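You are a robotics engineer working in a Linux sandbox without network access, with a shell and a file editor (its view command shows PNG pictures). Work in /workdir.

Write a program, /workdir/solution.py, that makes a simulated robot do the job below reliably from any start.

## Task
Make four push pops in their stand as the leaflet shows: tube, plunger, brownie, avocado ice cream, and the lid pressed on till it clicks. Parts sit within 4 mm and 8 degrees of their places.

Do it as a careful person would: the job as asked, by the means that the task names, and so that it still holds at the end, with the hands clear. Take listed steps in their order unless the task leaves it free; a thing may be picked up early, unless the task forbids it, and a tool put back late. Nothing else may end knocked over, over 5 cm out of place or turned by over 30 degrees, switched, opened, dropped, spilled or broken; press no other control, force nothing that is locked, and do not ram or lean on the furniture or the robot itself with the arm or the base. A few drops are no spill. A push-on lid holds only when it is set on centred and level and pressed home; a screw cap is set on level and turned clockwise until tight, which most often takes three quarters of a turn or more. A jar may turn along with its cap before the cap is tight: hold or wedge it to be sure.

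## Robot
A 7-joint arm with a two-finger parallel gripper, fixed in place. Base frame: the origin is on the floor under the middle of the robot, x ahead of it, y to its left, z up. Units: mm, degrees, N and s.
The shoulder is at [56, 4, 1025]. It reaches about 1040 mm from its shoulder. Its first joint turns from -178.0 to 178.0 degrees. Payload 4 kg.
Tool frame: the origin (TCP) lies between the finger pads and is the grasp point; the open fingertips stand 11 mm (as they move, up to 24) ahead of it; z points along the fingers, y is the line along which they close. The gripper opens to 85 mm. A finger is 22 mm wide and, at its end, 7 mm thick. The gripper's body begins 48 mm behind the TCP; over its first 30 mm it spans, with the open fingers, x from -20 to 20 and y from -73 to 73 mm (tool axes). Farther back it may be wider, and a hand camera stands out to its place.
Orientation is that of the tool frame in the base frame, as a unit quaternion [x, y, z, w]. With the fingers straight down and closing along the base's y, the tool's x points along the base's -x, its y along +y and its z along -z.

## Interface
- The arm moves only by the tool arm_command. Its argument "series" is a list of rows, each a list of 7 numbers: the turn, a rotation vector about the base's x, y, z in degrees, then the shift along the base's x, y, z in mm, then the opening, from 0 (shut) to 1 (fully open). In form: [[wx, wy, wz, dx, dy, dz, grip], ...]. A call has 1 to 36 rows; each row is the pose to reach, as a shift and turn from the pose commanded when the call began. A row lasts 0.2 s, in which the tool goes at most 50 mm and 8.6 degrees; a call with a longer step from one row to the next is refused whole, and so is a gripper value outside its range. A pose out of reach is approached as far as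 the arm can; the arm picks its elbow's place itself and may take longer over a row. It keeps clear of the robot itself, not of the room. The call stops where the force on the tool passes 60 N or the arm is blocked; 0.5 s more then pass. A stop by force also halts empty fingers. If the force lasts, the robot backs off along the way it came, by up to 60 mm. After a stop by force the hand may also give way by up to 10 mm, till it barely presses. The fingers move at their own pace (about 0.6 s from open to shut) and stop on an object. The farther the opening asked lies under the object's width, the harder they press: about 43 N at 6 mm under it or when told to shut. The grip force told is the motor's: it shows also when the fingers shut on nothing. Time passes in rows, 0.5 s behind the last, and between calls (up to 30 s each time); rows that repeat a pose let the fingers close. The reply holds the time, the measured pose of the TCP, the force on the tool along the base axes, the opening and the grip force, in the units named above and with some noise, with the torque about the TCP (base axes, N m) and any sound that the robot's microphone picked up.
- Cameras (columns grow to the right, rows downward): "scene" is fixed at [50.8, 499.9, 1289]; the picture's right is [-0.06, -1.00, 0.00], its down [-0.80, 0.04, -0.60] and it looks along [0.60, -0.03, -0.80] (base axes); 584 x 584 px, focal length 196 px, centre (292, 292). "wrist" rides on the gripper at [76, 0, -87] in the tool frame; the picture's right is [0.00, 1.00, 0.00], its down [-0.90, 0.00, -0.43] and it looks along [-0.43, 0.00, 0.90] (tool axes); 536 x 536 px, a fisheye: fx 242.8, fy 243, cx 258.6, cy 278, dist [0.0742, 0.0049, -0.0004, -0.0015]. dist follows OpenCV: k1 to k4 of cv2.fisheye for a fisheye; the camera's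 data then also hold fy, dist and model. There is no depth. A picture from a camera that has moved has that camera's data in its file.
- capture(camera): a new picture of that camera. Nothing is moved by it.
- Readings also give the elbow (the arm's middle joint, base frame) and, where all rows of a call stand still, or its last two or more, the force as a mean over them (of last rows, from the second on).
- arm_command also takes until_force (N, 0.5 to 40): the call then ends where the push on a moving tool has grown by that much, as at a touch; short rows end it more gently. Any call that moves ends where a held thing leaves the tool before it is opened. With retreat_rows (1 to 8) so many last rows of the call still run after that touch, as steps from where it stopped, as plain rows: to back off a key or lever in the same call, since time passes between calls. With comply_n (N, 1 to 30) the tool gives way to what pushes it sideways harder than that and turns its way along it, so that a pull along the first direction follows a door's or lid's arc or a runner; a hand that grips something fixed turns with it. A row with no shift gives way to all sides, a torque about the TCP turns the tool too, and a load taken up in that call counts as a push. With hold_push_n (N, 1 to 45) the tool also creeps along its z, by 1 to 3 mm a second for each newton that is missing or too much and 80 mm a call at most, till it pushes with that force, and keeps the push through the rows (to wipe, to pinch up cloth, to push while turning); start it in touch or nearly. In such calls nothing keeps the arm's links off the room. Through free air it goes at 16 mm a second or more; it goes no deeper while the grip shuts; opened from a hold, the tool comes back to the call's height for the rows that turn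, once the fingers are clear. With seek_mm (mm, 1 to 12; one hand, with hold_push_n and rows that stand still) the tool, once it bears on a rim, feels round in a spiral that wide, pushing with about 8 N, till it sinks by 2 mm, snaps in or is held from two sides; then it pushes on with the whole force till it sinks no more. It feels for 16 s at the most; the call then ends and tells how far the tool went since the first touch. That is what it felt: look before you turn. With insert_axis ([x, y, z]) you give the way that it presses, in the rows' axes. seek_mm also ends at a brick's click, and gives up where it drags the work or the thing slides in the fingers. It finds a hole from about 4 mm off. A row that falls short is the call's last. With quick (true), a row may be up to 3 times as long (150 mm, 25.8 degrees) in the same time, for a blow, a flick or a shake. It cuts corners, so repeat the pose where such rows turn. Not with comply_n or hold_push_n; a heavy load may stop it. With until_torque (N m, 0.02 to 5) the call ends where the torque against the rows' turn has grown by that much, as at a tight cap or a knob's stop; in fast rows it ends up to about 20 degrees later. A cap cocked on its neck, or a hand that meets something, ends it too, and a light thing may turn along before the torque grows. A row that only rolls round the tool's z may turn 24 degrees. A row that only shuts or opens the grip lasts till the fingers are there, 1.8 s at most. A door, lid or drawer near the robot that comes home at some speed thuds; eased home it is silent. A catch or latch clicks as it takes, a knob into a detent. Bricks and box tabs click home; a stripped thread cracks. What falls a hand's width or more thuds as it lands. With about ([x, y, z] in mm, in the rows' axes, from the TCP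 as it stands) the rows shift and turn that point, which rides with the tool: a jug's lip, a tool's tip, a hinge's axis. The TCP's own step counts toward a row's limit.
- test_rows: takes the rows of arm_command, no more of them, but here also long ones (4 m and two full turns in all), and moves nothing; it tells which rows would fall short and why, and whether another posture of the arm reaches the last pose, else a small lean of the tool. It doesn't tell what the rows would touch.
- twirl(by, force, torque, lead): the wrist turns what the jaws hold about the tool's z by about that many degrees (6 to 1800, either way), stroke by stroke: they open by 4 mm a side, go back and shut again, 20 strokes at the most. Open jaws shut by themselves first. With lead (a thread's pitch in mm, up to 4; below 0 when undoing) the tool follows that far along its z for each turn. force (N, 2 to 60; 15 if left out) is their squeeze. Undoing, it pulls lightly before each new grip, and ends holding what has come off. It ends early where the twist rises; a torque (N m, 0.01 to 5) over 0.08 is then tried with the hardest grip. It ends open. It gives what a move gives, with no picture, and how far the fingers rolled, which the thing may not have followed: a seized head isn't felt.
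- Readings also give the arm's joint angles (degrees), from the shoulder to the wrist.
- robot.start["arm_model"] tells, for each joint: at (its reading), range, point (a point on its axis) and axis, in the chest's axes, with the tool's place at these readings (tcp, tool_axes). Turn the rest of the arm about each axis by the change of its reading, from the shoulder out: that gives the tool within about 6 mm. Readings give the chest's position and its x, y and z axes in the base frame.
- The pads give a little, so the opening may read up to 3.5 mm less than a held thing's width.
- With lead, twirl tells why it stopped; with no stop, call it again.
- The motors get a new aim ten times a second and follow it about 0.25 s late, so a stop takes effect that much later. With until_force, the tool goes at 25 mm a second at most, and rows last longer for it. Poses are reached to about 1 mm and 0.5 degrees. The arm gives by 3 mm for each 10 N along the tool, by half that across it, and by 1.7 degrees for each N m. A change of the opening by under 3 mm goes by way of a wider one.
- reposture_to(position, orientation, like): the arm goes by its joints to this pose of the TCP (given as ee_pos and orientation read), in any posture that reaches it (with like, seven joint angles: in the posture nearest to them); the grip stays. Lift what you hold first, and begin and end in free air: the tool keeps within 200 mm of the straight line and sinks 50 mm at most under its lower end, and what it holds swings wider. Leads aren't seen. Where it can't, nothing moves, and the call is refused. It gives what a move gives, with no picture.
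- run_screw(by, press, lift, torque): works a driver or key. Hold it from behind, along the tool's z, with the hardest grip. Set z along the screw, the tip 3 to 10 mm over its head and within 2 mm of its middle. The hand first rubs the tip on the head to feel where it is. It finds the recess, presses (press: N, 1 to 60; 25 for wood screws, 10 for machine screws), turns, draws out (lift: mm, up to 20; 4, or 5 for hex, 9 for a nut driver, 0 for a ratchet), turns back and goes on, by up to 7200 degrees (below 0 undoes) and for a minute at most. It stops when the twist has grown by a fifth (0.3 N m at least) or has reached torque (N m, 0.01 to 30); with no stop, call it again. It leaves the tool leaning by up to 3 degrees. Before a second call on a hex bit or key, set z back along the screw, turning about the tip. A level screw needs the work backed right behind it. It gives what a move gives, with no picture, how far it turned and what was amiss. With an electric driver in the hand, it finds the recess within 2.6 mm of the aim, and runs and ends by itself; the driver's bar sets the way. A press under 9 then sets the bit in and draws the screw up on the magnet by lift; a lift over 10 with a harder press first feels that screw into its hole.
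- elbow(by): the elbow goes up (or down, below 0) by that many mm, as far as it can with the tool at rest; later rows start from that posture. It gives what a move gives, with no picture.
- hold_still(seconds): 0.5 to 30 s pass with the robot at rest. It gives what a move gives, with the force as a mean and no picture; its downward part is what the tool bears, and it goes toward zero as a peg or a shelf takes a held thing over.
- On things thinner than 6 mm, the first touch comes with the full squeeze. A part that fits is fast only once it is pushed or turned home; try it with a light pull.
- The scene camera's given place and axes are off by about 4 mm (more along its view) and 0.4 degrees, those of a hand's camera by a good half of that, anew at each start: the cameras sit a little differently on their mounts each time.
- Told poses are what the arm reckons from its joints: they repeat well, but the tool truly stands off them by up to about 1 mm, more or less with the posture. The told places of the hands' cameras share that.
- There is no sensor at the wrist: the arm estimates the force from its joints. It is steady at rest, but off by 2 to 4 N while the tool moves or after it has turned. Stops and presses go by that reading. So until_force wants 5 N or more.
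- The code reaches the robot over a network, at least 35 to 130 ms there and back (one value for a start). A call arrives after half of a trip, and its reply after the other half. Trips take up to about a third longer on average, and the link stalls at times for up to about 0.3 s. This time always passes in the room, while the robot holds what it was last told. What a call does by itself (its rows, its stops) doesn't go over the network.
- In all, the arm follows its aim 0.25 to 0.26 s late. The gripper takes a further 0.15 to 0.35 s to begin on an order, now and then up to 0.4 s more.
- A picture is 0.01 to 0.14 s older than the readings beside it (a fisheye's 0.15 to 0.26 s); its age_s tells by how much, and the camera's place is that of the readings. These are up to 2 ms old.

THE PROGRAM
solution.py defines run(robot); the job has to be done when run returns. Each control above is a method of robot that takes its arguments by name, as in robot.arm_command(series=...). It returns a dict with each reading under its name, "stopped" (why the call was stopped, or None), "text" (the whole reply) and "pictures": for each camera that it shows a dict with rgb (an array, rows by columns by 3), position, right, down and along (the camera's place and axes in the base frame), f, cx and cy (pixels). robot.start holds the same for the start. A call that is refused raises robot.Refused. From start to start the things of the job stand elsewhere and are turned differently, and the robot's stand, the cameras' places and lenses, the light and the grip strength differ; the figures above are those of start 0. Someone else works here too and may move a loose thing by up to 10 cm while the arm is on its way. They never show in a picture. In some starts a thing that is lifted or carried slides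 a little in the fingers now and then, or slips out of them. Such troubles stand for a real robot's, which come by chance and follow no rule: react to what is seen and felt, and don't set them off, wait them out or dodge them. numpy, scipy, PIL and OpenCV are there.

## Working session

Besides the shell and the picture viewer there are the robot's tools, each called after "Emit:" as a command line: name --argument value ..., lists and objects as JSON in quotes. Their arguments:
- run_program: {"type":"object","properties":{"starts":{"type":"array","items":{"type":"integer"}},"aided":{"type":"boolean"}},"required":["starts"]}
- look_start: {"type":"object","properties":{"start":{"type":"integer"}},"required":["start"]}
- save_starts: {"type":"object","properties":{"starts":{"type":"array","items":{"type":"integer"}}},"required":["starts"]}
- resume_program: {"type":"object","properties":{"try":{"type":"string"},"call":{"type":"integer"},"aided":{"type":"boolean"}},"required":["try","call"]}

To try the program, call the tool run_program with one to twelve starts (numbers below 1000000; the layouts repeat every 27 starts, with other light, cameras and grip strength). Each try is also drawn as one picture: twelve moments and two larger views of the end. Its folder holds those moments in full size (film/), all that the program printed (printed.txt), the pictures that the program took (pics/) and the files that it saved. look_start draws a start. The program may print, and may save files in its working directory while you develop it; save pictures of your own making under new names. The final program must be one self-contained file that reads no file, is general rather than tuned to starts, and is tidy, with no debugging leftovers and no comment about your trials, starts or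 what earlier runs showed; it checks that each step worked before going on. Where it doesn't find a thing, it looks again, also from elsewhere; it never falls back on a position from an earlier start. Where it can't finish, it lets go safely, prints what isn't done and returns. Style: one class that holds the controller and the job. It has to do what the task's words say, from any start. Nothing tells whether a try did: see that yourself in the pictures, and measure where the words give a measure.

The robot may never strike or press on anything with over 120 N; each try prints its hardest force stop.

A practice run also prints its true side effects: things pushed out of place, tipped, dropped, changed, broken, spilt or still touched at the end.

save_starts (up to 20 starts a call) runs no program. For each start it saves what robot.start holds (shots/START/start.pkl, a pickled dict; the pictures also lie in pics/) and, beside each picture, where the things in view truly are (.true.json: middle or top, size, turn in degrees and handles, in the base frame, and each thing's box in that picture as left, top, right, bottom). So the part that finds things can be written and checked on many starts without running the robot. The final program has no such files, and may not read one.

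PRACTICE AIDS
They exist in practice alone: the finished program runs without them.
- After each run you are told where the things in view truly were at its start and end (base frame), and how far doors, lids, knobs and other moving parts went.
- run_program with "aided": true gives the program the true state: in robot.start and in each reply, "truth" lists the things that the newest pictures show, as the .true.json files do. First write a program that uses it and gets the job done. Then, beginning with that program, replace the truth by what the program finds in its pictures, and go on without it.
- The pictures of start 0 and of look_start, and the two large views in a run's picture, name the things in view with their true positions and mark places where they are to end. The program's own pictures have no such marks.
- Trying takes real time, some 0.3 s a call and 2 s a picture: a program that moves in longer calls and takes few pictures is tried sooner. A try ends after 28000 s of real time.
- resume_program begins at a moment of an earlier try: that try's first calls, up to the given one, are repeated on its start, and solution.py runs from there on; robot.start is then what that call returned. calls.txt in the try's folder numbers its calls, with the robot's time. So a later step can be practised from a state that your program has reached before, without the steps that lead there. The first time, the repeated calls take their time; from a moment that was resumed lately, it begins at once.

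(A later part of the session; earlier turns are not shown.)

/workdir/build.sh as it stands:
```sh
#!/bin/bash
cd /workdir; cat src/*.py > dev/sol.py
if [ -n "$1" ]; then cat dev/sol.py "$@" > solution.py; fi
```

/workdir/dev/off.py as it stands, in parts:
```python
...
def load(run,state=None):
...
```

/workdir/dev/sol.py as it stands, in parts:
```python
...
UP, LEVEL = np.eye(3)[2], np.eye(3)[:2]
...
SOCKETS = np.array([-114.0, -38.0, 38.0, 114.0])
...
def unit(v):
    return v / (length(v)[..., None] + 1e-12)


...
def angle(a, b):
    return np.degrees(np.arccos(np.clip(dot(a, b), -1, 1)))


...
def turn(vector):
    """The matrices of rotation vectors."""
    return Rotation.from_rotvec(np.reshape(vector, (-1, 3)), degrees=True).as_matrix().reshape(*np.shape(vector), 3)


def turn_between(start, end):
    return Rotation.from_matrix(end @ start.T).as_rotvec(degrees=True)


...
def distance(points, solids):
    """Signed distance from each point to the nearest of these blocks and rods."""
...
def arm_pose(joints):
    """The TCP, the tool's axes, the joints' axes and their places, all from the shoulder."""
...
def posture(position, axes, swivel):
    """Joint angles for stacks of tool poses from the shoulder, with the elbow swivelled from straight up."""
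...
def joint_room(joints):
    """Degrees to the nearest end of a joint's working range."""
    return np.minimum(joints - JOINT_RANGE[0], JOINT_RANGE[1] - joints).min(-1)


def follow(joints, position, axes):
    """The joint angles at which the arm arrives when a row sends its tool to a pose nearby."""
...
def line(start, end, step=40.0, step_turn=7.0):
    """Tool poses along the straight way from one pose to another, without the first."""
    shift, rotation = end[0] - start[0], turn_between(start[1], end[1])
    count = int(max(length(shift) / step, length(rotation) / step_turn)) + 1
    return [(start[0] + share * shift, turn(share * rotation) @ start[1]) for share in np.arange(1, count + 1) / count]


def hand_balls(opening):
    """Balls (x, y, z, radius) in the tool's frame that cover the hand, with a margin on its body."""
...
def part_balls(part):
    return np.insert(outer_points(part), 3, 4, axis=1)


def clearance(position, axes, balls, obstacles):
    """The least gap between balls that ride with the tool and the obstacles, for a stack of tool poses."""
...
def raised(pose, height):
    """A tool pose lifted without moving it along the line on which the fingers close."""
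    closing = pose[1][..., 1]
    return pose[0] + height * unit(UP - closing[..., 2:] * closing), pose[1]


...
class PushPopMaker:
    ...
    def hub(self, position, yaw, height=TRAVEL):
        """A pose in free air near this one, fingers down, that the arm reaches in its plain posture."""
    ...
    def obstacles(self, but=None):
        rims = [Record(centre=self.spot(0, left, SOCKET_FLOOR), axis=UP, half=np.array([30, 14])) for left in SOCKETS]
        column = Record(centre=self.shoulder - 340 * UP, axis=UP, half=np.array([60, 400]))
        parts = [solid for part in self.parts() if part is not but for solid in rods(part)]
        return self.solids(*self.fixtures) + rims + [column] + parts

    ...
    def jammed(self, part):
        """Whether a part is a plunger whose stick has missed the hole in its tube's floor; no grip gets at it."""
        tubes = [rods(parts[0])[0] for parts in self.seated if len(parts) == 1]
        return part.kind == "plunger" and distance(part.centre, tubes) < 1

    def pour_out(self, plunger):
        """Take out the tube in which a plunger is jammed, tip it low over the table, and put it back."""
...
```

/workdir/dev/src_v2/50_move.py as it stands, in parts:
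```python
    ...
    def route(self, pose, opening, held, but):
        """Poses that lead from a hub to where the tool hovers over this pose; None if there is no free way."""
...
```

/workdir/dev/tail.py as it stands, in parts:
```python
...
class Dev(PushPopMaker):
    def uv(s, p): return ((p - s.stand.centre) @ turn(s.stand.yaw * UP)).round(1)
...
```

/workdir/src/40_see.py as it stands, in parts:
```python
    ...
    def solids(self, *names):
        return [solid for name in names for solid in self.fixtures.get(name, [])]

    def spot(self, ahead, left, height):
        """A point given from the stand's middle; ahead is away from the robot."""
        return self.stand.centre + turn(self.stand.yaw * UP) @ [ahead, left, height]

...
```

```bash
cd /workdir && cat src/60_job.py
```

```text
    # Keeping track of the table

    def survey_views(self, turned=0.0):
        return [self.look_from(self.hub(self.spot(ahead, left, 0), self.stand.yaw + yaw + turned, height))
                for ahead, left, yaw, height in SURVEY]

    def views_round(self, point, offsets=((-150, 0), (-30, -110), (40, 0), (-30, 110)), height=TRAVEL):
        """Views from these places ahead of and left of a point, as the robot faces it."""
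        self.set_opening(85)
        yaw = bearing(point - self.shoulder)
        return [self.look_from(self.hub(point + turn(yaw * UP) @ [*offset, 0], yaw, height)) for offset in offsets]

    def get_bearings(self):
        """Find the stand, then everything round it."""
        views = [self.view_of(picture) for picture in self.robot.start["pictures"].values()]
        for sweep in (0.0, 45.0, -45.0, 90.0, -90.0):
            if self.sight_stand(views):
                views = [self.look_from(self.hub(self.spot(-70, 0, 0), self.stand.yaw, 1080))]
                if self.find_stand(views):
                    break
            views.append(self.look_from(self.hub(self.shoulder + 400 * heading(sweep), sweep, 1120)))
        else:
            return False
        self.wood = views[0].wood
        views += self.survey_views()
        self.calibrate(views)
        self.find_fixtures(views)
        self.take_full_stock(views)
        self.find_clutter(views)
        return True

    def follow_stand(self):
        """Find the stand anew, near where it was."""
        views = [self.look_from(self.hub(self.spot(-70, left, 0), self.stand.yaw, 1030)) for left in (-90, 0, 90)]
        if self.find_stand(views):
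            for view in views:
                self.situate(view)
            self.fit_stand(views)

    def trusted(self):
        return [part for part in self.loose if part.score > DOUBTFUL]

    def missing(self, kind):
        return len(SOCKETS) - sum(part.kind == kind for part in sum(self.seated, self.trusted()))

    def take_stock(self, views):
        self.loose = self.trusted()
        for kind in reversed(SEATS):
            self.loose += self.find_parts(views, kind, self.missing(kind), self.parts())

    def take_full_stock(self, views):
        """Find all parts on the table anew; an unclear one gets a close look, and then counts for less if still so."""
        on_stand = self.loose = [part for part in self.loose if self.socket_under(part) is not None]
        self.take_stock(views)
        for _ in range(4):
            unclear = [part for part in self.loose if part.score < SURE and apart(part, self.phantoms + on_stand)]
            if not unclear:
                break
            self.forget(unclear[0])
            self.take_stock(self.views_round(unclear[0].centre))
            if apart(unclear[0], [part for part in self.loose if part.score > SURE]):
                self.phantoms.append(unclear[0])
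            self.take_stock(views)

    def socket_under(self, part):
        """The socket that a loose part lies over, if any."""
        gaps = [length((part.centre - self.spot(0, left, 0))[:2]) for left in SOCKETS]
        return int(np.argmin(gaps)) if min(gaps) < 45 and part.centre[2] > SOCKET_FLOOR else None

    def forget(self, part):
        self.loose = [other for other in self.loose if other is not part]

    def still_there(self, part):
        """Look at a part and its neighbours: note its pose, forget what is gone, and tell if all is as it was."""
        view, unchanged = self.look(), True
        for other in [other for other in self.trusted() if other is not part] + [part]:
            seen = self.confirm(view, other) if length(other.centre - part.centre) < 220 else other
            if seen is None:
                self.forget(other)
                self.phantoms.append(other)
                unchanged = False
            elif other is part:
                unchanged &= length(seen.centre - part.centre) < 4 and angle(seen.axis, part.axis) < 5
                part.centre, part.axis = seen.centre, seen.axis
        return unchanged

    def look_again(self, around=None):
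        """Look for the missing parts round a point and, failing that, all over the table and on the stand."""
        if around is not None:
            self.take_stock(self.views_round(around))
        if around is None or any(map(self.missing, SEATS)):
            self.set_opening(85)
            views = self.survey_views(self.random.uniform(-25, 25))
            if self.stand_shift(views[0]) is None:
                self.follow_stand()
            self.take_full_stock(views)
        for kind in SEATS:
            for socket in range(len(SOCKETS)):
                if self.missing(kind) and kind in self.handled:
                    self.inspect(kind, socket)

    # Handling the parts

    def holds(self, width):
        return abs(self.width - width + 1) < 4

    def recover(self, point):
        """Lay down what the fingers still hold, and look for it there or else round this point."""
        self.withdraw()
        if self.held and self.width > self.opening + 3:
            point = self.set_aside()
        self.held = None
        self.look_again(point)

    def pick_up(self, pick):
        """Grip a part and lift it; False if it has moved or did not come along."""
        part, route, count = pick.part.beside, pick.route, len(self.loose)
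        self.set_opening(85)
        if self.travel(route[0], pick.swivel) and self.still_there(part):
            self.opening = pick.width + pick.play
            if self.move(*route[1:]):
                if self.still_there(part):
                    self.grip(pick, part)
                if self.move(route[-1]) and self.held and self.holds(pick.width):
                    return True
                self.move(*route[::-1])
            self.mishaps.append(pick.pose)
        if len(self.loose) < count:
            self.recover(part.centre)
        return False

    def grip(self, pick, part):
        """From over a part, go down, shut the fingers on it if it is still there, and rise a little."""
        pose = matched(pick.pose, pick.held, part)
        arrived = self.move(raised(pose, 30)) and self.move(pose, step=5, until_force=9)
        if not arrived and length(self.position - pose[0]) > 2:
            self.forget(part)
        elif self.still_there(part):
            self.forget(part)
            self.handled.add(part.kind)
            self.clicked = False
            self.set_opening(pick.width - 12)
            if self.holds(pick.width):
                self.held = in_tool(part, (self.position, self.axes))
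                self.held.centre[1], self.held.axis = pick.held.centre[1], pick.held.axis
            else:
                self.set_opening(pick.width + pick.play)
        self.move(raised(self.aim, 30), step=12)

    def line_up(self, put):
        """Look at the held part and the stand; the tool pose at which to let go, and whether the stand is in place."""
        view = self.look()
        self.held = self.measure_held(view, self.held)
        seen = np.zeros(3) if put.part.socket is None else self.stand_shift(view)
        sight = unit(put.part.centre - view.eye)
        shift = np.zeros(3) if seen is None else seen - (seen @ sight) * sight
        pose = matched(put.pose, self.held, Record(centre=put.part.centre + shift, axis=put.part.axis))
        return lifted(pose, put.lift + shift[2] - lowest_tip(*pose, put.width) if put.lift else -0.5), seen is not None

    def carry(self, route, put):
        """Take the held part from the end of a route to over its place: straight there, or else by the hubs."""
        way = self.short_cut(put)
        if way:
            return self.move(*way)
        return self.move(*route[::-1]) and self.travel(put.route[0], put.swivel) and self.move(*put.route[1:])

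    def bring_over(self, route, put):
        """Carry the held part to over its place, planning anew if it has slid or the stand has moved; else None."""
        for attempt in range(4):
            if not (put and self.carry(route, put) and self.holds(put.width)):
                break
            pose, stand_in_place = self.line_up(put)
            as_planned = angle(self.held.axis, put.held.axis) < 3 and length(pose[0] - put.pose[0]) < 6
            if as_planned and (stand_in_place or attempt > 0):
                put.pose = pose
                return put
            route = put.route
            if not stand_in_place:
                self.move(*route[::-1])
                self.follow_stand()
                route, put.part = [self.aim], self.seat(put.part.kind, put.part.socket)
            puts = self.options(put.part, present_grip(put.part, self.held, put.width), put.play, put.lift)
            put = None
            while put is None and puts.cost.min() < np.inf:
                put = self.cheapest(puts, 0, 10 * pose[1], self.held)
        return None

    def lower(self, put):
        """Lower the held part into its place; False if it meets something on the way or is lost."""
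        pose, capping = put.pose, put.part.kind == "lid" and put.part.socket is not None
        self.move(lifted(pose, HOVER), lifted(pose, 40), step=20)
        for _ in range(3):
            if not (self.move(lifted(pose, 20), step=5, until_force=9) and self.holds(put.width)):
                break
            pose = self.line_up(put)[0]
            if angle(pose[1][:, 2], put.pose[1][:, 2]) > 8:
                break
            self.centre_on(lifted(pose, 16))
            arrived = self.move(lifted(self.aim, -16 - 6 * capping), step=3, until_force=15 if capping else 7)
            if arrived and put.lift:
                self.centre_on(pose)
            if self.clicked or self.position[2] - pose[0][2] < (8 if put.part.socket is None else 3):
                return True
        return False

    def press_lid(self, pose):
        """Press a lid that was let go at this pose home with the shut fingers."""
        touching = lifted(pose, TUBE_RIM + LID_DOME - lowest_tip(*pose, 0))
        self.move(lifted(touching, 20))
        self.set_opening(0)
        self.move(lifted(touching, -15), step=3, until_force=28)
        self.move(lifted(touching, 20), step=15)

    def put_down(self, plan):
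        """Bring the held part to its place, on the table or in a socket, let it go and see where it is."""
        kind, socket = plan.put.part.kind, plan.put.part.socket
        put = self.bring_over(plan.pick.route, plan.put)
        if put is None or not self.lower(put):
            self.mishaps.append(plan.put.pose)
            self.recover(self.position)
            return
        self.set_opening(put.width + put.play)
        self.held = None
        self.move(raised(self.aim, 30), step=15)
        if kind == "lid" and socket is not None and not self.clicked:
            self.press_lid(put.pose)
        self.move(*put.route[::-1])
        if socket is None or not self.inspect(kind, socket):
            self.look_again(put.part.centre)

    def set_aside(self):
        """Lay the held part on a free spot of the table, just as it is held; give that spot."""
        spot = self.free_spots(self.held)[0]
        hub = self.hub(spot, self.stand.yaw + 90)
        self.travel(hub)
        part = carried(self.held, hub)
        lowest = min(outer_points(part)[:, 2].min(), hub[0][2] - 27)
        self.move(lifted(hub, TABLE + 30 - lowest), step=20)
        self.move(lifted(hub, TABLE - lowest), step=5, until_force=7)
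        self.set_opening(self.width + 16)
        self.held = None
        self.withdraw()
        return spot

    def jammed(self, part):
        """Whether a part is a plunger whose stick has missed the hole in its tube's floor; no grip gets at it."""
        tubes = [rods(parts[0])[0] for parts in self.seated if len(parts) == 1]
        return part.kind == "plunger" and distance(part.centre, tubes) < 1

    def pour_out(self, plunger):
        """Take out the tube in which a plunger is jammed, tip it low over the table, and put it back."""
        socket = self.socket_under(plunger)
        tube = self.seated[socket].pop()
        tube.score = plunger.score
        self.forget(plunger)
        self.loose.append(tube)
        tipped = [self.laid(tube, spot, axis, 15) for spot in self.free_spots(tube)
                  for axis in unit(heading(np.arange(0.0, 360, 45)) - 0.45 * UP)]
        plan = self.plan([tube], [self.options(pose, grips(pose, "rim"), 9) for pose in tipped])
        if plan and self.pick_up(plan.pick):
            pick, tip, hub = plan.pick, plan.put, plan.put.route[0]
            if self.move(*pick.route[::-1]) and self.travel(hub, tip.swivel):
                self.move((tip.pose[0] + 25 * UP, hub[1]), tip.pose, tip.route[-1], step=10)
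            pick.part = self.seat("tube", socket)
            self.put_down(Record(pick=tip, put=pick))
            self.look_again(tip.part.centre)

    def inspect(self, kind, socket):
        """Look at a socket and note a new part there, as seated or else as loose; False if there is none."""
        for attempt in range(2):
            seat = self.spot(0, SOCKETS[socket], SEATS[kind] if kind == "tube" else TUBE_RIM)
            views = self.views_round(seat, [(-25, 0), (-110, 0)], 965)
            shifts = [self.stand_shift(view) for view in views]
            if attempt or any(shift is not None for shift in shifts):
                break
            self.follow_stand()
        for view, shift in zip(views, shifts):
            view.eye = view.eye if shift is None else view.eye - shift
        part, edges, colour = self.sitting(views, kind, socket)
        faulty = (kind == "lid" and not self.clicked) or (kind == "tube" and self.closed_on_top(views, part))
        if socket in self.sockets_for(kind) and edges > 0.5 and colour > 0.45 and not faulty:
            self.seated[socket].append(part)
            if kind != "lid":
                self.seated[socket][0].centre[:2] = self.mouth(views, socket)
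            return True
        part = self.perched(views + self.views_round(seat, [(-60, -70), (-60, 70)], 975), kind, seat)
        if part:
            self.loose.append(part)
        return part is not None

    # The job

    def sockets_for(self, kind):
        return [socket for socket, parts in enumerate(self.seated) if len(parts) == list(SEATS).index(kind)]

    def best_move(self, parts, kind, sockets):
        """The plan that takes one of these parts to a free socket, or by a detour if that is much easier."""
        blocked = [self.socket_under(part) for part in self.loose]
        places = [self.put_options(kind, socket) for socket in sockets if socket not in blocked]
        plan = self.plan(parts, places)
        if not places or (plan and plan.cost < 3.5):
            return plan
        for part in parts:
            detour = self.detour(part, places)
            if detour and (plan is None or detour.cost + 0.5 < plan.cost):
                return detour
        return plan

    def next_plan(self, kind, sockets):
        """The best next move: a part that lies on the stand comes before those on the table."""
        parts = [part for part in self.loose if part.kind == kind]
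        for part in parts:
            if self.socket_under(part) is not None:
                self.forget(part)
                plan = self.best_move([part], kind, sockets)
                self.loose.append(part)
                if plan:
                    return plan
        return self.best_move(parts, kind, sockets)

    def make_room(self, kind):
        """The plan that takes away a neighbour of a part which the hand can't get at."""
        gaps = [(length(other.centre - part.centre), other) for part in self.trusted() for other in self.trusted()
                if part.kind == kind != other.kind]
        for gap, other in sorted(gaps, key=lambda entry: entry[0]):
            plan = gap < 80 and self.detour(other, [self.put_options(other.kind, 0)])
            if plan:
                return plan
        return None

    def assemble(self):
        """Put in the first kind of part that is still lacking, until none is or the tries for each are used up."""
        moves, surveys = dict.fromkeys(SEATS, 0), dict.fromkeys(SEATS, 0)
        while due := [kind for kind in SEATS if self.sockets_for(kind) and moves[kind] < 24 and surveys[kind] < 3]:
            kind, jammed = due[0], list(filter(self.jammed, self.loose))
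            moves[kind] += 1
            if jammed:
                self.pour_out(jammed[0])
                continue
            plan = self.next_plan(kind, self.sockets_for(kind)) or (self.make_room(kind) if surveys[kind] else None)
            if plan is None:
                surveys[kind] += 1
                self.look_again()
            elif self.pick_up(plan.pick):
                self.put_down(plan)

    def work(self):
        try:
            if self.get_bearings():
                self.assemble()
        except (self.robot.Refused, ValueError, IndexError) as trouble:
            print("Stopped early:", trouble)
            if self.held:
                self.withdraw()
                self.set_aside()
        for number, parts in enumerate(self.seated, 1):
            if len(parts) < len(SEATS):
                print(f"Not done: push pop {number} lacks its {', '.join(list(SEATS)[len(parts):])}.")


def run(robot):
    PushPopMaker(robot).work()
```

```bash
cd /workdir && cat dev/tail.py dev/exp7.py; cut -c1-260 runs/027_start52/log.txt | head -70; ls runs/027_start52 runs/027_start52/film; grep -n leant runs/007_start10/printed.txt | cut -c1-300
```

```text
# ---- development logging ----
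import pickle, time, traceback
np.set_printoptions(precision=1, suppress=True, linewidth=200)
LOG = open('log.txt', 'w'); EV = []
def log(*a): print(*a, file=LOG, flush=True)
class Spy:
    def __init__(s, r): s.r = r; s.start = {**pickle.load(open('/workdir/shots/0/start.pkl', 'rb')), **{k: v for k, v in r.start.items() if v is not None and (k != 'pictures' or 'wrist' in v)}} if r.start.get('t', 1) else r.start; s.Refused = r.Refused; s.n = 0; s.pic = 0; s.truth = None
    def __getattr__(s, name):
        def call(**kw):
            s.n += 1
            try: o = getattr(s.r, name)(**kw)
            except s.r.Refused as e: log('  #%d REFUSED' % s.n, name, str(e)[:200]); raise
            if name == 'capture': s.pic = s.n; s.truth = o.get('truth'); return o
            ex = [l[:160] for l in o['text'].split('\n') if l.split(':')[0] not in ('t','ee_pos','orientation','wrist_force','torque','width','gripper_force','joint angles','elbow','chest position','chest axes','mean force','stops so far') and 'joints allow' not in l]
            if ex: log('  #%d' % s.n, name, ex, 'z', o['ee_pos'][2], 'F', o['wrist_force'], 'w', o['width'])
            return o
        return call
def lean_of(h): return round(float(np.degrees(np.arctan2(h.axis[0], -h.axis[2]))), 1)
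POSES = {}
class Dev(PushPopMaker):
    def uv(s, p): return ((p - s.stand.centre) @ turn(s.stand.yaw * UP)).round(1)
    def ev(s, tag, view, *parts): EV.append((tag, view.no, view.eye.copy(), view.axes, [(p.kind, p.centre.copy(), p.axis.copy()) for p in parts]))
    def view_of(s, p): v = super().view_of(p); v.no = s.robot.pic; POSES[v.no] = (s.position, s.axes, s.width); TRUTH[v.no] = s.robot.truth; return v
    def near(s, c, r=30): return ' '.join('%s%s/%d' % (t['name'].replace('push pop ', '')[0], s.uv(t['centre'] - c * [1, 1, 0] + s.stand.centre), t['tilt']) for t in s.robot.truth or [] if np.linalg.norm((t['centre'] - c)[:2]) < r)
    def take_stock(s, views):
        old = list(s.loose); super().take_stock(views); new = [p for p in s.loose if not any(p is q for q in old)]
        log('STOCK #%d' % s.robot.n, len(views), 'missing', [s.missing(k) for k in SEATS], 'min score', min([round(p.score, 2) for p in new] + [1]))
        for p in new:
            if len(new) < 4 or p.score < .45 or (p.kind != 'plunger' and p.axis[2] < 1 - 1e-4): log('    found', p.kind, s.uv(p.centre), 'tilt %.0f sc %.2f' % (angle(p.axis, UP), p.score), s.near(p.centre, 40))
        for v in views: s.ev('stock', v, *s.loose)
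    def next_plan(s, kind, sockets):
        t = time.time(); pickle.dump({k: v for k, v in vars(s).items() if k != 'robot'}, open('state%04d.pkl' % s.robot.n, 'wb'))
        p = super().next_plan(kind, sockets)
        log('PLAN #%d' % s.robot.n, 'NONE' if p is None else '%s %s -> %s cost %.1f lean %s w %d+%d tilt %.0f' % (p.pick.part.kind, s.uv(p.pick.part.centre), p.put.part.socket if p.put.part.socket is not None else s.uv(p.put.part.centre), p.cost, lean_of(p.pick.held), p.pick.width, p.pick.play, angle(p.pick.pose[1][:, 2], -UP)), '%.0fs' % (time.time() - t))
        return p
    def confirm(s, view, part):
        o = super().confirm(view, part)
        if o is None: log('  GONE #%d' % view.no, part.kind, s.uv(part.centre), np.round(s.agreement(view, part), 2).tolist(), 'z %.0f' % s.position[2], s.near(part.centre, 40)); s.ev('gone', view, part)
        return o
    def grip(s, pick, part):
        super().grip(pick, part); log('  grip #%d' % s.robot.n, 'w', s.width, s.held and s.held.centre - pick.held.centre)
    def pick_up(s, pick):
        c = pick.part.beside.centre.copy(); o = super().pick_up(pick)
        log('  pick #%d' % s.robot.n, o or 'FAILED', 'corr', pick.part.beside.centre - c, 'w', s.width); return o
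    def measure_held(s, view, held):
        d = view.depth.copy(); o = super().measure_held(view, held); v = Record(**{**vars(view), 'depth': d}); P = [carried(h, (s.position, s.axes)) for h in (o, held)]
        big = np.linalg.norm(o.centre - held.centre) > 2.2 or angle(o.axis, held.axis) > 2
        log('  held #%d' % view.no, 'SLID' * int(big), o.centre - held.centre, 'lean %.1f' % (lean_of(o) - lean_of(held)), np.round(s.agreement(v, P[0]), 2).tolist(), 'z %.1f' % P[0].centre[2], s.near(P[0].centre - 32 * P[0].axis * (o.kind == 'plunger'))); s.ev('held', view, *P); return o
    def stand_shift(s, view):
        o = super().stand_shift(view); log('    shift #%d' % view.no, 'NOTE none' if o is None else o); return o
    def mouth(s, views, socket):
        o = super().mouth(views, socket); log('  sit #0 mouth', s.uv(np.r_[o, 0])[:2] - [0, SOCKETS[socket]], 'e 0 c 0'); return o
    def press_lid(s, p): super().press_lid(p); log('  NOTE pressed', s.clicked)
    def follow_stand(s):
        c = s.stand.centre; super().follow_stand(); log('  NOTE stand', s.stand.centre - c)
    def centre_on(s, pose):
        n = s.robot.n; e = s.position - pose[0]; super().centre_on(pose); log('  centre', e, s.robot.n - n, s.position - pose[0])
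    def lower(s, put):
        o = super().lower(put); log('  lower #%d' % s.robot.n, o or 'FAILED', s.position - put.pose[0], s.reply['wrist_force']); return o
    def short_cut(s, put):
        t = time.time(); o = s.way = super().short_cut(put); s.took = time.time() - t; return o
    def carry(s, route, put):
        j = s.joints; o = super().carry(route, put)
        for p, a in s.way or []: j = follow(j, p - s.shoulder, a)
        log('  carry #%d' % s.robot.n, *(['low', len(s.way), 'top', round(max(p[2] for p, a in s.way) - s.way[-1][0][2]), 'dj', np.abs(j - s.joints).max().round(), 'j3', s.joints[2]] if s.way else ['HUB']), '%.1fs' % s.took); return o
    def make_room(s, kind):
        p = super().make_room(kind); log('  NOTE make room', p and p.pick.part.kind); return p
    def bring_over(s, route, put):
        o = super().bring_over(route, put)
        if o is not put: log('  bring #%d' % s.robot.n, 'REPLANNED' if o else 'FAILED', 'w', s.width)
        return o
    def sitting(s, views, kind, socket):
        o = super().sitting(views, kind, socket); log('  sit #%d' % s.robot.n, kind, s.uv(o[0].centre)[:2] - [0, SOCKETS[socket]], 'e %.2f c %.2f' % o[1:])
        for v in views: s.ev('seat', v, o[0])
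        return o
    def inspect(s, kind, socket):
        n = len(s.seated[socket]); o = super().inspect(kind, socket); c = s.spot(0, SOCKETS[socket], 0)
        log('  seat #%d' % s.robot.n, kind, socket, 'ok' if len(s.seated[socket]) > n else 'STUCK %s tilt %.0f sc %.2f' % (s.uv(s.loose[-1].centre - c + s.stand.centre), angle(s.loose[-1].axis, UP), s.loose[-1].score) if o else 'ABSENT', s.near(c))
        return o
    def pour_out(s, p):
        t = time.time(); log('  NOTE pour #%d' % s.robot.n); super().pour_out(p); log('  NOTE poured #%d' % s.robot.n, '%.0fs' % (time.time() - t))
    def assemble(s):
        try: super().assemble()
        except Exception: log(traceback.format_exc()); raise
TRUTH = {}
def finish(m, t):
    log('END', [len(p) for p in m.seated], 'calls', m.robot.n, 't', m.reply['t'], 'real %.0f' % (time.time() - t), 'MB', __import__('resource').getrusage(0).ru_maxrss // 1024)
    for n, o in (('ev', EV), ('poses', POSES), ('truth', TRUTH)): pickle.dump(o, open(n + '.pkl', 'wb'))
def run(robot):
    m = Dev(Spy(robot)); t = time.time()
    try: m.work()
    except Exception: log(traceback.format_exc()); print('CRASH')
    finish(m, t)

def run(robot):
    m = Dev(Spy(robot)); t = time.time()
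    try:
        vars(m).update(pickle.load(open('/workdir/runs/024_start52/state0314.pkl', 'rb')))
        sf = m.sockets_for; m.sockets_for = lambda k: sf(k) if k in PALE else []
        m.assemble()
    except Exception: log(traceback.format_exc()); print('CRASH')
    finish(m, t)
  NOTE pour #0
  grip #12 w 49.2 [-0.2  0.   0.5]
  pick #13 True corr [0. 0. 0.] w 49.2
  #16 arm_command ['the upper arm leant on something, up to 40 N', 'stopped in row 33: the arm was blocked; the commanded pose is now the measured one'] z 787.7 F [0.3, -0.3, -0.6] w 49.2
  #17 arm_command ['the upper arm leant on something, up to 63 N', 'hardest press of base, trunk or arm so far: 62 N', 'stopped in row 3: the arm was blocked (upper arm on something outside); the commanded pose is now the measured one'] z 843.4 F [0.0, 0.3, -1
  carry #17 HUB 0.3s
  bring #17 FAILED w 49.2
  #18 arm_command ['hardest press of base, trunk or arm so far: 62 N'] z 918.4 F [0.8, -0.4, -1.2] w 49.2
  #19 arm_command ['hardest press of base, trunk or arm so far: 62 N'] z 1005.9 F [1.7, 0.2, -2.9] w 49.2
  #20 arm_command ['hardest press of base, trunk or arm so far: 62 N'] z 1094.3 F [2.1, -0.6, -2.8] w 49.2
  #21 reposture_to ['hardest press of base, trunk or arm so far: 62 N'] z 1094.6 F [0.0, -1.9, -3.9] w 49.2
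  #22 arm_command ['hardest press of base, trunk or arm so far: 62 N'] z 1005.3 F [0.9, -0.7, -1.7] w 49.2
  #23 arm_command ['hardest press of base, trunk or arm so far: 62 N'] z 847.3 F [0.7, 1.0, -3.0] w 49.2
  #24 arm_command ['hardest press of base, trunk or arm so far: 62 N'] z 817.0 F [-0.7, -2.0, 1.3] w 49.2
  #25 arm_command ['hardest press of base, trunk or arm so far: 62 N'] z 817.0 F [-0.7, -1.5, 1.5] w 65.2
  #26 arm_command ['hardest press of base, trunk or arm so far: 62 N'] z 892.2 F [0.2, -1.3, -0.8] w 65.2
  #27 arm_command ['hardest press of base, trunk or arm so far: 62 N'] z 1005.5 F [2.2, -1.6, -0.8] w 65.2
  #28 arm_command ['hardest press of base, trunk or arm so far: 62 N'] z 1005.2 F [1.9, -1.4, -0.2] w 85.2
  #29 reposture_to ['hardest press of base, trunk or arm so far: 62 N'] z 1005.4 F [1.6, -2.6, -1.0] w 85.2
  #30 hold_still ['hardest press of base, trunk or arm so far: 62 N'] z 1005.1 F [1.7, -2.6, -0.8] w 85.2
  #32 reposture_to ['hardest press of base, trunk or arm so far: 62 N'] z 1004.7 F [0.1, -3.1, -0.8] w 85.2
  #33 hold_still ['hardest press of base, trunk or arm so far: 62 N'] z 1005.2 F [0.7, -3.0, -0.6] w 85.2
  #35 reposture_to ['hardest press of base, trunk or arm so far: 62 N'] z 1004.3 F [0.7, -4.4, -2.1] w 85.2
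  #36 hold_still ['hardest press of base, trunk or arm so far: 62 N'] z 1005.1 F [0.6, -3.6, -2.7] w 85.2
  #38 reposture_to ['hardest press of base, trunk or arm so far: 62 N'] z 1004.7 F [1.9, -3.6, -0.6] w 85.2
  #39 hold_still ['hardest press of base, trunk or arm so far: 62 N'] z 1004.5 F [1.9, -3.5, -0.9] w 85.2
STOCK #40 4 missing [0, 0, 0, 0, 0] min score 0.68
    found plunger [122.3   3.6 744.1] tilt 180 sc 0.68 p[ -0.9  -1.3 776. ]/180
    found tube [118.1  74.3 777. ] tilt 0 sc 0.69 t[ -0.4  -1.  777. ]/0
  #41 reposture_to ['hardest press of base, trunk or arm so far: 62 N'] z 1005.3 F [1.0, -2.0, -1.4] w 85.2
  #42 hold_still ['hardest press of base, trunk or arm so far: 62 N'] z 1005.1 F [0.4, -2.1, -1.5] w 85.2
  #44 reposture_to ['hardest press of base, trunk or arm so far: 62 N'] z 1004.3 F [0.8, -1.5, -0.3] w 85.2
  #45 hold_still ['hardest press of base, trunk or arm so far: 62 N'] z 1004.7 F [0.8, -1.6, -0.8] w 85.2
  #47 reposture_to ['hardest press of base, trunk or arm so far: 62 N'] z 1004.1 F [0.6, -2.6, -0.4] w 85.2
  #48 hold_still ['hardest press of base, trunk or arm so far: 62 N'] z 1004.6 F [0.6, -2.9, -0.6] w 85.2
  #50 reposture_to ['hardest press of base, trunk or arm so far: 62 N'] z 1005.0 F [2.9, -2.3, -1.8] w 85.2
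  #51 hold_still ['hardest press of base, trunk or arm so far: 62 N'] z 1005.0 F [2.6, -2.0, -1.5] w 85.2
STOCK #52 4 missing [0, 0, 0, 0, 0] min score 1
  NOTE poured #52 147s
Traceback (most recent call last):
  File "solution.py", line 1871, in assemble
    try: super().assemble()
         ~~~~~~~~~~~~~~~~^^
  File "solution.py", line 1764, in assemble
    plan = self.next_plan(kind, self.sockets_for(kind)) or (self.make_room(kind) if surveys[kind] else None)
           ~~~~~~~~~~~~~~^^^^^^^^^^^^^^^^^^^^^^^^^^^^^^
  File "solution.py", line 1820, in next_plan
    t = time.time(); pickle.dump({k: v for k, v in vars(s).items() if k != 'robot'}, open('state%04d.pkl' % s.robot.n, 'wb'))
                     ~~~~~~~~~~~^^^^^^^^^^^^^^^^^^^^^^^^^^^^^^^^^^^^^^^^^^^^^^^^^^^^^^^^^^^^^^^^^^^^^^^^^^^^^^^^^^^^^^^^^^^^^
AttributeError: Can't get local object 'run.<locals>.<lambda>'

Traceback (most recent call last):
  File "solution.py", line 1888, in run
    m.assemble()
    ~~~~~~~~~~^^
  File "solution.py", line 1871, in assemble
    try: super().assemble()
         ~~~~~~~~~~~~~~~~^^
  File "solution.py", line 1764, in assemble
    plan = self.next_plan(kind, self.sockets_for(kind)) or (self.make_room(kind) if surveys[kind] else None)
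           ~~~~~~~~~~~~~~^^^^^^^^^^^^^^^^^^^^^^^^^^^^^^
  File "solution.py", line 1820, in next_plan
    t = time.time(); pickle.dump({k: v for k, v in vars(s).items() if k != 'robot'}, open('state%04d.pkl' % s.robot.n, 'wb'))
                     ~~~~~~~~~~~^^^^^^^^^^^^^^^^^^^^^^^^^^^^^^^^^^^^^^^^^^^^^^^^^^^^^^^^^^^^^^^^^^^^^^^^^^^^^^^^^^^^^^^^^^^^^
AttributeError: Can't get local object 'run.<locals>.<lambda>'

END [1, 0, 2, 2] calls 52 t 506.8 real 147 MB 219
runs/027_start52:
calls.txt
ev.pkl
film
film.png
log.txt
pics
poses.pkl
printed.txt
solution.py
state0052.pkl
truth.pkl

runs/027_start52/film:
00_418s.png
01_418s.png
02_442s.png
03_442s.png
04_442s.png
05_467s.png
06_467s.png
07_493s.png
08_493s.png
09_493s.png
10_507s.png
11_507s.png
5:mv [524.8, -361.0, 850.9] F [-0.5, 0.1, 0.9] w 53.1 0.0 t 37.8 ['the forearm leant on something, up to 62 N', 'hardest press of base, trunk or arm so far: 53 N', 'stopped in row 16: the arm was blocked; the commanded pose is now the measured one']
```

```bash
cd /workdir && cat dev/t60.py dev/off.py dev/sum.sh; tail -30 runs/027_start52/calls.txt | cut -c1-200
```

```text
from off import *
for run in sys.argv[1:]:
    sts=sorted(int(f[-8:-4]) for f in glob.glob(f'/workdir/runs/{run}/state*')); out=[]
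    for st in sts:
        m,view,nos=load(run,st)
        if all(m.seated): break
    for socket in range(4):
        m,view,nos=load(run,st); t=time.time(); P=[]
        m.pick_up=lambda pick:False; pl=m.plan; m.plan=lambda a,b:P.append(pl(a,b))
        m.pour_out(Record(kind='plunger',centre=m.spot(0,SOCKETS[socket],889),score=.6)); p=P[0]
        out.append('NONE' if p is None else '%.1f/%.0f/%.0f/%d,%d %.0fs'%(p.cost,angle(p.pick.pose[1][:,2],-UP),angle(p.put.pose[1][:,2],-UP),p.pick.swivel,p.put.swivel,time.time()-t))
    print(run,out)
import common as C, glob, pickle, time, sys
from common import grid, save, loadpic, standframe
from sol import *
import sol
np.set_printoptions(precision=2,suppress=True,linewidth=160)
SURV=(0,1,2,3,4,5,6,8,13,15,22,23)
class Off(PushPopMaker):
    def view_of(m,p,pose=None):
        if p.get('model')=='fisheye':
            m.axes=np.array([p[k] for k in('right','down','along')]).T@m.camera_axes; m.position=p['position']-m.axes@m.camera_place
            if pose: m.position,m.axes,m.width=pose
        return super().view_of(p)
def maker(s): return Off(Record(start=C.start(s)))
def pics(s): return [loadpic(f) for f in sorted(glob.glob(f'/workdir/runs/008_start{s}/pics/*wrist.png'))[1:]]
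def truth(s): return pickle.load(open(f'/workdir/runs/008_start{s}/truth.pkl','rb'))
def rgb(view):
    l,w,g=cv2.split(view.tone); G=l+2*g/3; m=l-g/3
    return np.clip(np.exp(np.dstack([m+w/2,G,m-w/2]))-10,0,255).astype(np.uint8)
def prepared(s):
    m=maker(s); m.sight_stand([m.view_of(p) for p in m.robot.start['pictures'].values()])
    V=[m.view_of(p) for p in pics(s)]; m.find_stand(V[:1])
    for v in V: m.situate(v)
    m.calibrate(V); return m,V
def crop(view,centre,rad,pts=(),size=300,cols=((255,0,0),(0,0,255),(0,255,0),(255,255,0))):
    c=project(view,centre); r=rad*243/np.linalg.norm(centre-view.eye); k=size/(2*r)
    M=np.float32([[k,0,size/2-k*c[0]],[0,k,size/2-k*c[1]]]); im=cv2.warpAffine(rgb(view),M,(size,size),flags=cv2.INTER_CUBIC)
    for P,col in zip(pts,cols):
        for p in project(view,P).reshape(-1,2): cv2.circle(im,tuple(np.int32((M@[*p,1])*8)),9,col,-1,cv2.LINE_AA,3)
    return im
def topview(m,V,z=748,step=2):
    import warnings; warnings.simplefilter('ignore')
    G=level_grid(m.stand.centre,m.stand.yaw,(-330,400),(-520,600),step)[::-1,::-1]+z*UP; st=[]
    for v in V:
        px=project(v,G); im=sample(v.rgb,px); im[sample(v.depth,px)<1]=np.nan; st.append(im)
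    im=np.ascontiguousarray(np.nan_to_num(np.nanmedian(st,0)).astype(np.uint8))
    def px(P):
        d=(P-G[0,0])@turn(m.stand.yaw*UP); return np.int32(-d[...,1::-1]/step*8)
    for name,ss in m.fixtures.items():
        for b in ss:
            if len(b.half)==2: cv2.circle(im,px(b.centre),int(b.half[0]/step*8),(255,255,255),1,16,3); continue
            c=np.array([(-1,-1,1),(-1,1,1),(1,1,1),(1,-1,1)] if name!='leaflet' else [(-1,-1,-.97),(-1,1,-.97),(-1,1,1),(-1,-1,1)])
            cv2.polylines(im,[px(b.centre+(c*b.half)@b.axes.T)],True,(0,0,255),1,16,3)
    cv2.line(im,px((m.table.centre-m.table.axes@m.table.half)),px((m.table.centre-m.table.axes@m.table.half)+1000*m.table.axes[:,1]),(0,0,255),1,16,3)
    for p in m.loose:
        for lo,hi,r in SHAPES[p.kind]:
            for l in (lo,hi): cv2.polylines(im,[px(circle(p.centre+l*p.axis,p.axis,r,20)[0])],True,{'tube':(0,255,255),'plunger':(255,0,0)}.get(p.kind,(255,0,255)),1,16,3)
            cv2.line(im,px(p.centre+lo*p.axis),px(p.centre+hi*p.axis),(255,0,0),1,16,3)
    return im
def shape_pts(v,p,n=40):
    P,T,se=[c[0] for c in outline(p.kind,p.centre[None],p.axis[None],v.eye,n)]; return P[se&in_sight(v,P,project(v,P))]
def near_views(V,c,n): return sorted([v for v in V if in_sight(v,c[None],project(v,c[None]))[0]],key=lambda v:np.linalg.norm(v.eye-c))[:n]
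def why(m,p,hold='rim',play=7,n=3):
    w,pos,ax=grips(p,hold); tilt=angle(ax[...,2],-UP); roll=90-angle(ax[...,1],UP)
    J=posture(pos-m.shoulder,ax,0.); room=np.minimum(*(joint_room(posture(pos+h*UP-m.shoulder,ax,0.)) for h in(0,HOVER)))
    ok=(tilt<81)&(abs(roll)<35); b=np.vstack([hand_balls(w+play),hand_balls(w)[:10]])
    G={k:clearance(pos[ok],ax[ok],b,v) for k,v in {**m.fixtures,'parts':[s for q in m.parts() if q is not p for s in rods(q)]}.items()}
    G['floor']=np.where((pos[ok][:,2:]+ax[ok][:,2]@b[:,:3].T-b[:,3]).min(1)-740>1.9,50,-30); geo=np.array(list(G.values())).min(0); G['room']=room[ok]
    for i in np.argsort(-geo)[:n]: print(f"  {hold} tilt {tilt[ok][i]:.0f} cam {wrap(tool_yaw(ax[ok][i])-m.stand.yaw):.0f}",{k:round(float(v[i]),1) for k,v in G.items() if v[i]<8},J[ok][i].round())
def load(run,state=None):
    "maker in the last (or given) saved state of a run, and a function call no -> view"
    d=glob.glob(f'/workdir/runs/{run}')[0]; s=int(d.split('start')[-1]); m=maker(s if s<32 else s%27)
    vars(m).update(pickle.load(open(sorted(glob.glob(d+'/state*.pkl'))[-1] if state is None else f'{d}/state{state:04d}.pkl','rb'))); P=pickle.load(open(d+'/poses.pkl','rb'))
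    K=sorted(k for k in P if k); F=sorted(glob.glob(d+'/pics/*wrist.png'),key=lambda f:int(f.split('/')[-1].split('_')[0]))[-len(K):]
    m.T=pickle.load(open(d+'/truth.pkl','rb')); m.uv=lambda p:((p-m.stand.centre)@turn(m.stand.yaw*UP)).round(0)
    def view(no): v=m.view_of(loadpic(F[K.index(no)]),P[no]); v.no=no; return v
    return m,view,sorted(k for k in P if k)
#!/bin/bash
# unusual lines of all logs of a run
for d in /workdir/runs/$1_start*; do echo "== $(basename $d) $(cat $d/printed.txt 2>/dev/null | head -3 | tr '\n' ' ')"; grep -E "DROP|GONE|FAILED|SLID|REPLANNED|STUCK|ABSENT|END|NONE|Traceback|Error|REFUSED|found|thud|stopped|left the|NOTE" $d/log.txt | cut -c1-${2:-170}; done
337 472.9 s arm_command
338 474.8 s arm_command
339 476.1 s arm_command
340 477.4 s arm_command
341 478.6 s arm_command
342 479.8 s arm_command
343 484.1 s reposture_to
344 485.1 s hold_still
345 485.2 s capture
346 487.2 s reposture_to
347 488.3 s hold_still
348 488.4 s capture
349 489.9 s reposture_to
350 491.0 s hold_still
351 491.0 s capture
352 492.7 s reposture_to
353 493.8 s hold_still
354 493.9 s capture
355 496.6 s reposture_to
356 497.7 s hold_still
357 497.7 s capture
358 499.8 s reposture_to
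359 500.9 s hold_still
360 501.0 s capture
361 502.7 s reposture_to
362 503.8 s hold_still
363 503.9 s capture
364 505.7 s reposture_to
365 506.8 s hold_still
366 506.8 s capture
```

View /workdir/runs/027_start52/film.png

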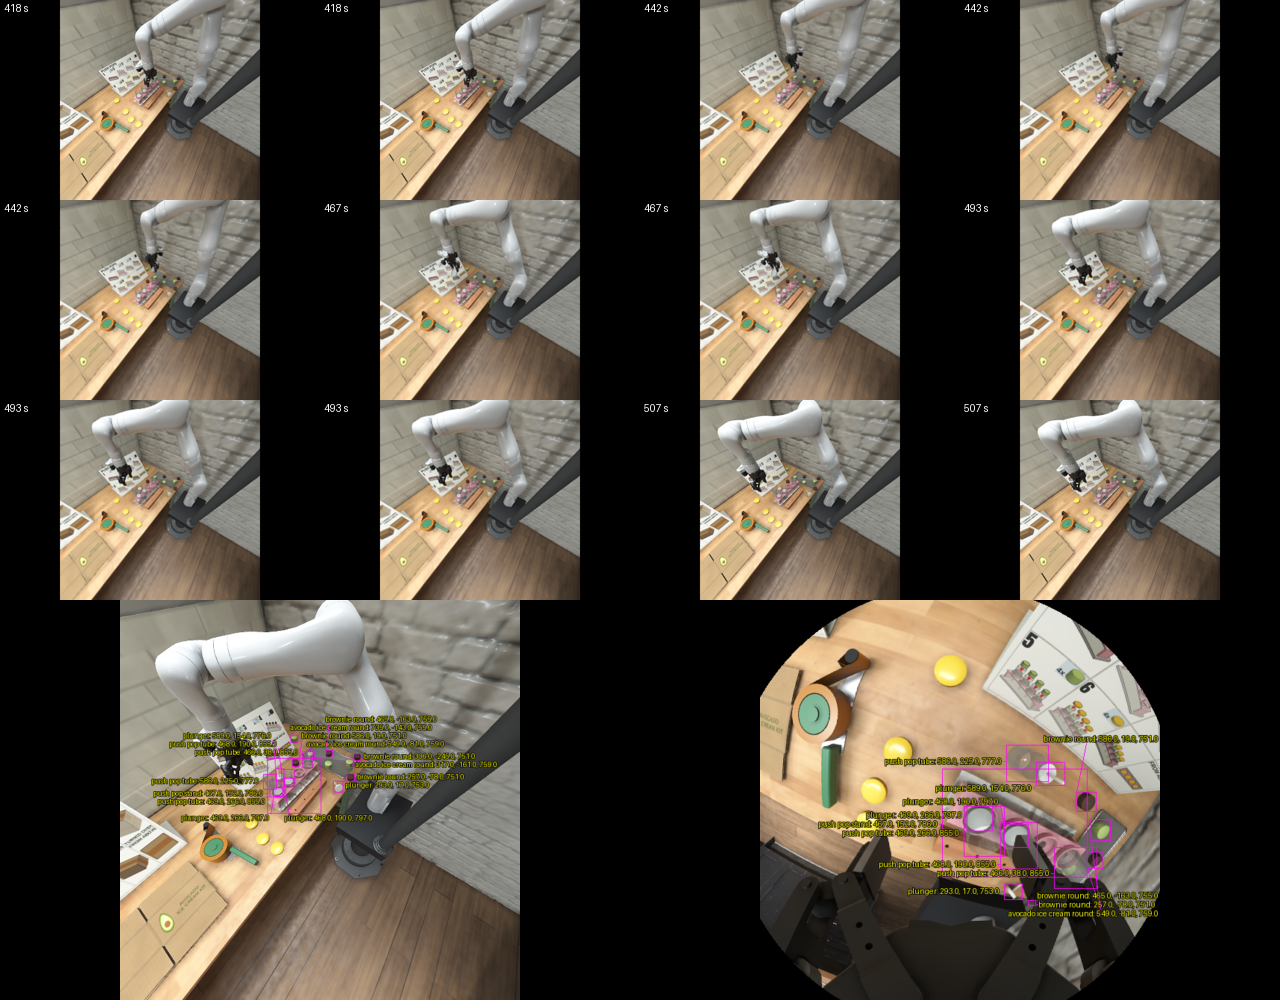

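```bash
cd /workdir && export OMP_NUM_THREADS=1 && ./build.sh && cat > dev/t62.py <<'E'
from off import *
m,view,nos=load('024_start52',314); P=[]
m.pick_up=lambda pick:False; pl=m.plan; m.plan=lambda a,b:P.append(pl(a,b))
m.pour_out([p for p in m.loose if m.jammed(p)][0]); p=P[0]; tip=p.put; hub=tip.route[0]
print(m.stand.yaw, m.stand.centre, m.uv(m.shoulder), tip.swivel, m.uv(tip.pose[0]), tip.pose[1][:,2], m.uv(hub[0]))
j=posture(hub[0]-m.shoulder,hub[1],tip.swivel); W=[hub,(tip.pose[0]+25*UP,hub[1]),tip.pose,tip.route[-1]]
for i,(pos,ax) in enumerate([s for a,b in zip(W,W[1:]) for s in line(a,b,10)]):
    j=follow(j,pos-m.shoulder,ax); pl=arm_pose(j)[3]+m.shoulder
    if i%3==0: print(i,j.round(),'elbow',pl[3].round(),m.uv(pl[3]),'wrist',m.uv(pl[5]),distance(pl[3],m.solids('wall')))
E
cd dev && python t62.py
```

```text
-0.5337109759534542 [467.6  152.82   0.  ] [-406. -157. 1025.] 0.0 [120.  64. 783.] [-0.    0.96 -0.27] [ 121.  -32. 1005.]
0 [13. 34. -0. 68.  0. 78. 77.] elbow [ 292.   42. 1373.] [-174. -113. 1373.] wrist [ 121.  -28. 1306.] 323.33612
3 [14. 36. -0. 71.  0. 74. 76.] elbow [ 300.   49. 1367.] [-167. -105. 1367.] wrist [ 121.  -15. 1279.] 330.6455
6 [16. 37. -0. 73.  0. 70. 74.] elbow [ 308.   57. 1360.] [-159.  -97. 1360.] wrist [ 121.   -2. 1252.] 338.67432
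9 [17. 39. -0. 75.  0. 66. 73.] elbow [ 317.   66. 1351.] [-150.  -88. 1351.] wrist [ 121.   11. 1225.] 347.44122
12 [18. 41. -0. 76.  0. 63. 72.] elbow [ 327.   75. 1341.] [-140.  -79. 1341.] wrist [ 121.   24. 1198.] 356.93738
15 [20. 44. -0. 77.  0. 60. 70.] elbow [ 337.   85. 1330.] [-130.  -69. 1330.] wrist [ 121.   38. 1171.] 367.12646
18 [21. 46. -0. 77.  0. 57. 69.] elbow [ 347.   96. 1317.] [-120.  -58. 1317.] wrist [ 120.   51. 1145.] 377.9447
21 [22. 49. -0. 77.  0. 54. 68.] elbow [ 357.  108. 1302.] [-110.  -46. 1302.] wrist [ 120.   64. 1118.] 389.30328
24 [  3.  49. -15.  85. -12.  43.  86.] elbow [ 378.    4. 1301.] [ -89. -150. 1301.] wrist [ 121.  -43. 1092.] 285.46606
27 [-17.  58. -32.  88. -22.  39. 106.] elbow [ 399. -114. 1246.] [ -66. -267. 1246.] wrist [ 122. -137. 1030.] 167.97089
30 [-30.  74. -44.  86. -27.  43. 122.] elbow [ 405. -211. 1142.] [ -59. -364. 1142.] wrist [ 123. -206.  939.] 71.03827
33 [-34.  84. -49.  82. -28.  49. 129.] elbow [ 399. -247. 1066.] [ -65. -400. 1066.] wrist [ 123. -234.  877.] 34.882385
36 [-35.  81. -50.  83. -29.  49. 127.] elbow [ 394. -248. 1089.] [ -70. -401. 1089.] wrist [ 123. -234.  905.] 33.81604
39 [-35.  78. -51.  85. -30.  50. 125.] elbow [ 389. -248. 1111.] [ -75. -401. 1111.] wrist [ 123. -234.  933.] 33.708557
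```

```bash
cd /workdir && export OMP_NUM_THREADS=1 && cat > dev/t62.py <<'E'
from off import *
def sim(m,tip,W):
    hub=tip.route[0]; j=posture(hub[0]-m.shoulder,hub[1],tip.swivel); e=999; r=99; S=[s for a,b in zip(W,W[1:]) for s in line(a,b,15)]
    for pos,ax in S:
        j=follow(j,pos-m.shoulder,ax); e=min(e,distance(arm_pose(j)[3][3]+m.shoulder,m.solids('wall'))); r=min(r,joint_room(j))
    b=np.vstack([hand_balls(tip.width),part_balls(tip.held)])
    return '%d/%d/%d'%(e,r,clearance(*map(np.array,zip(*S)),b,m.obstacles(tip.part.beside)).min())
def one(m,pl_):
    P=[]; m.pick_up=lambda pick:False; pl=m.plan; m.plan=lambda a,b:P.append(pl(a,b)); m.pour_out(pl_); p=P[0]
    if not p: return 'NONE'
    tip=p.put; hub=tip.route[0]; ease=turn(25*unit(turn_between(tip.pose[1],hub[1])))
    A=tip.route+[tip.pose]+tip.route[::-1]
    B=[hub]+[(q,ease@a) for q,a in tip.route[1:]+[raised(tip.pose,15)]]+[tip.pose]+tip.route[::-1]
    return sim(m,tip,A)+' '+sim(m,tip,B)+' t%.0f'%angle(ease@tip.part.axis,UP)
m,view,nos=load('024_start52',314); print(one(m,[p for p in m.loose if m.jammed(p)][0]))
for run in sys.argv[1:]:
    sts=sorted(int(f[-8:-4]) for f in glob.glob(f'/workdir/runs/{run}/state*')); out=[]
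    for st in sts:
        m,view,nos=load(run,st)
        if all(m.seated): break
    for socket in (0,2):
        m,view,nos=load(run,st); out.append(one(m,Record(kind='plunger',centre=m.spot(0,SOCKETS[socket],889),score=.6)))
    print(run,out)
E
cd dev && python t62.py $(cd ../runs; ls -d 024_*)
```

```text
86/27/11 71/30/11 t89
024_start38 ['563/33/20 569/32/20 t89', '404/-5/11 513/11/11 t89']
024_start39 ['540/24/27 545/24/27 t89', '558/16/11 568/16/11 t89']
024_start40 ['426/26/20 432/26/20 t89', '539/20/9 545/23/9 t89']
024_start41 ['513/30/32 519/30/32 t89', '518/30/25 525/30/25 t89']
024_start42 ['125/21/14 114/21/14 t89', '408/9/20 412/9/20 t89']
024_start43 ['248/16/16 244/16/16 t89', '554/9/16 568/9/16 t89']
024_start44 ['535/37/12 540/37/12 t89', '274/14/11 308/14/11 t89']
024_start45 ['604/25/18 609/27/18 t89', '523/26/5 534/26/5 t90']
024_start46 ['604/31/25 610/37/24 t89', '543/13/13 572/13/13 t89']
024_start52 ['146/30/18 126/30/18 t89', '132/30/14 114/30/14 t89']
```

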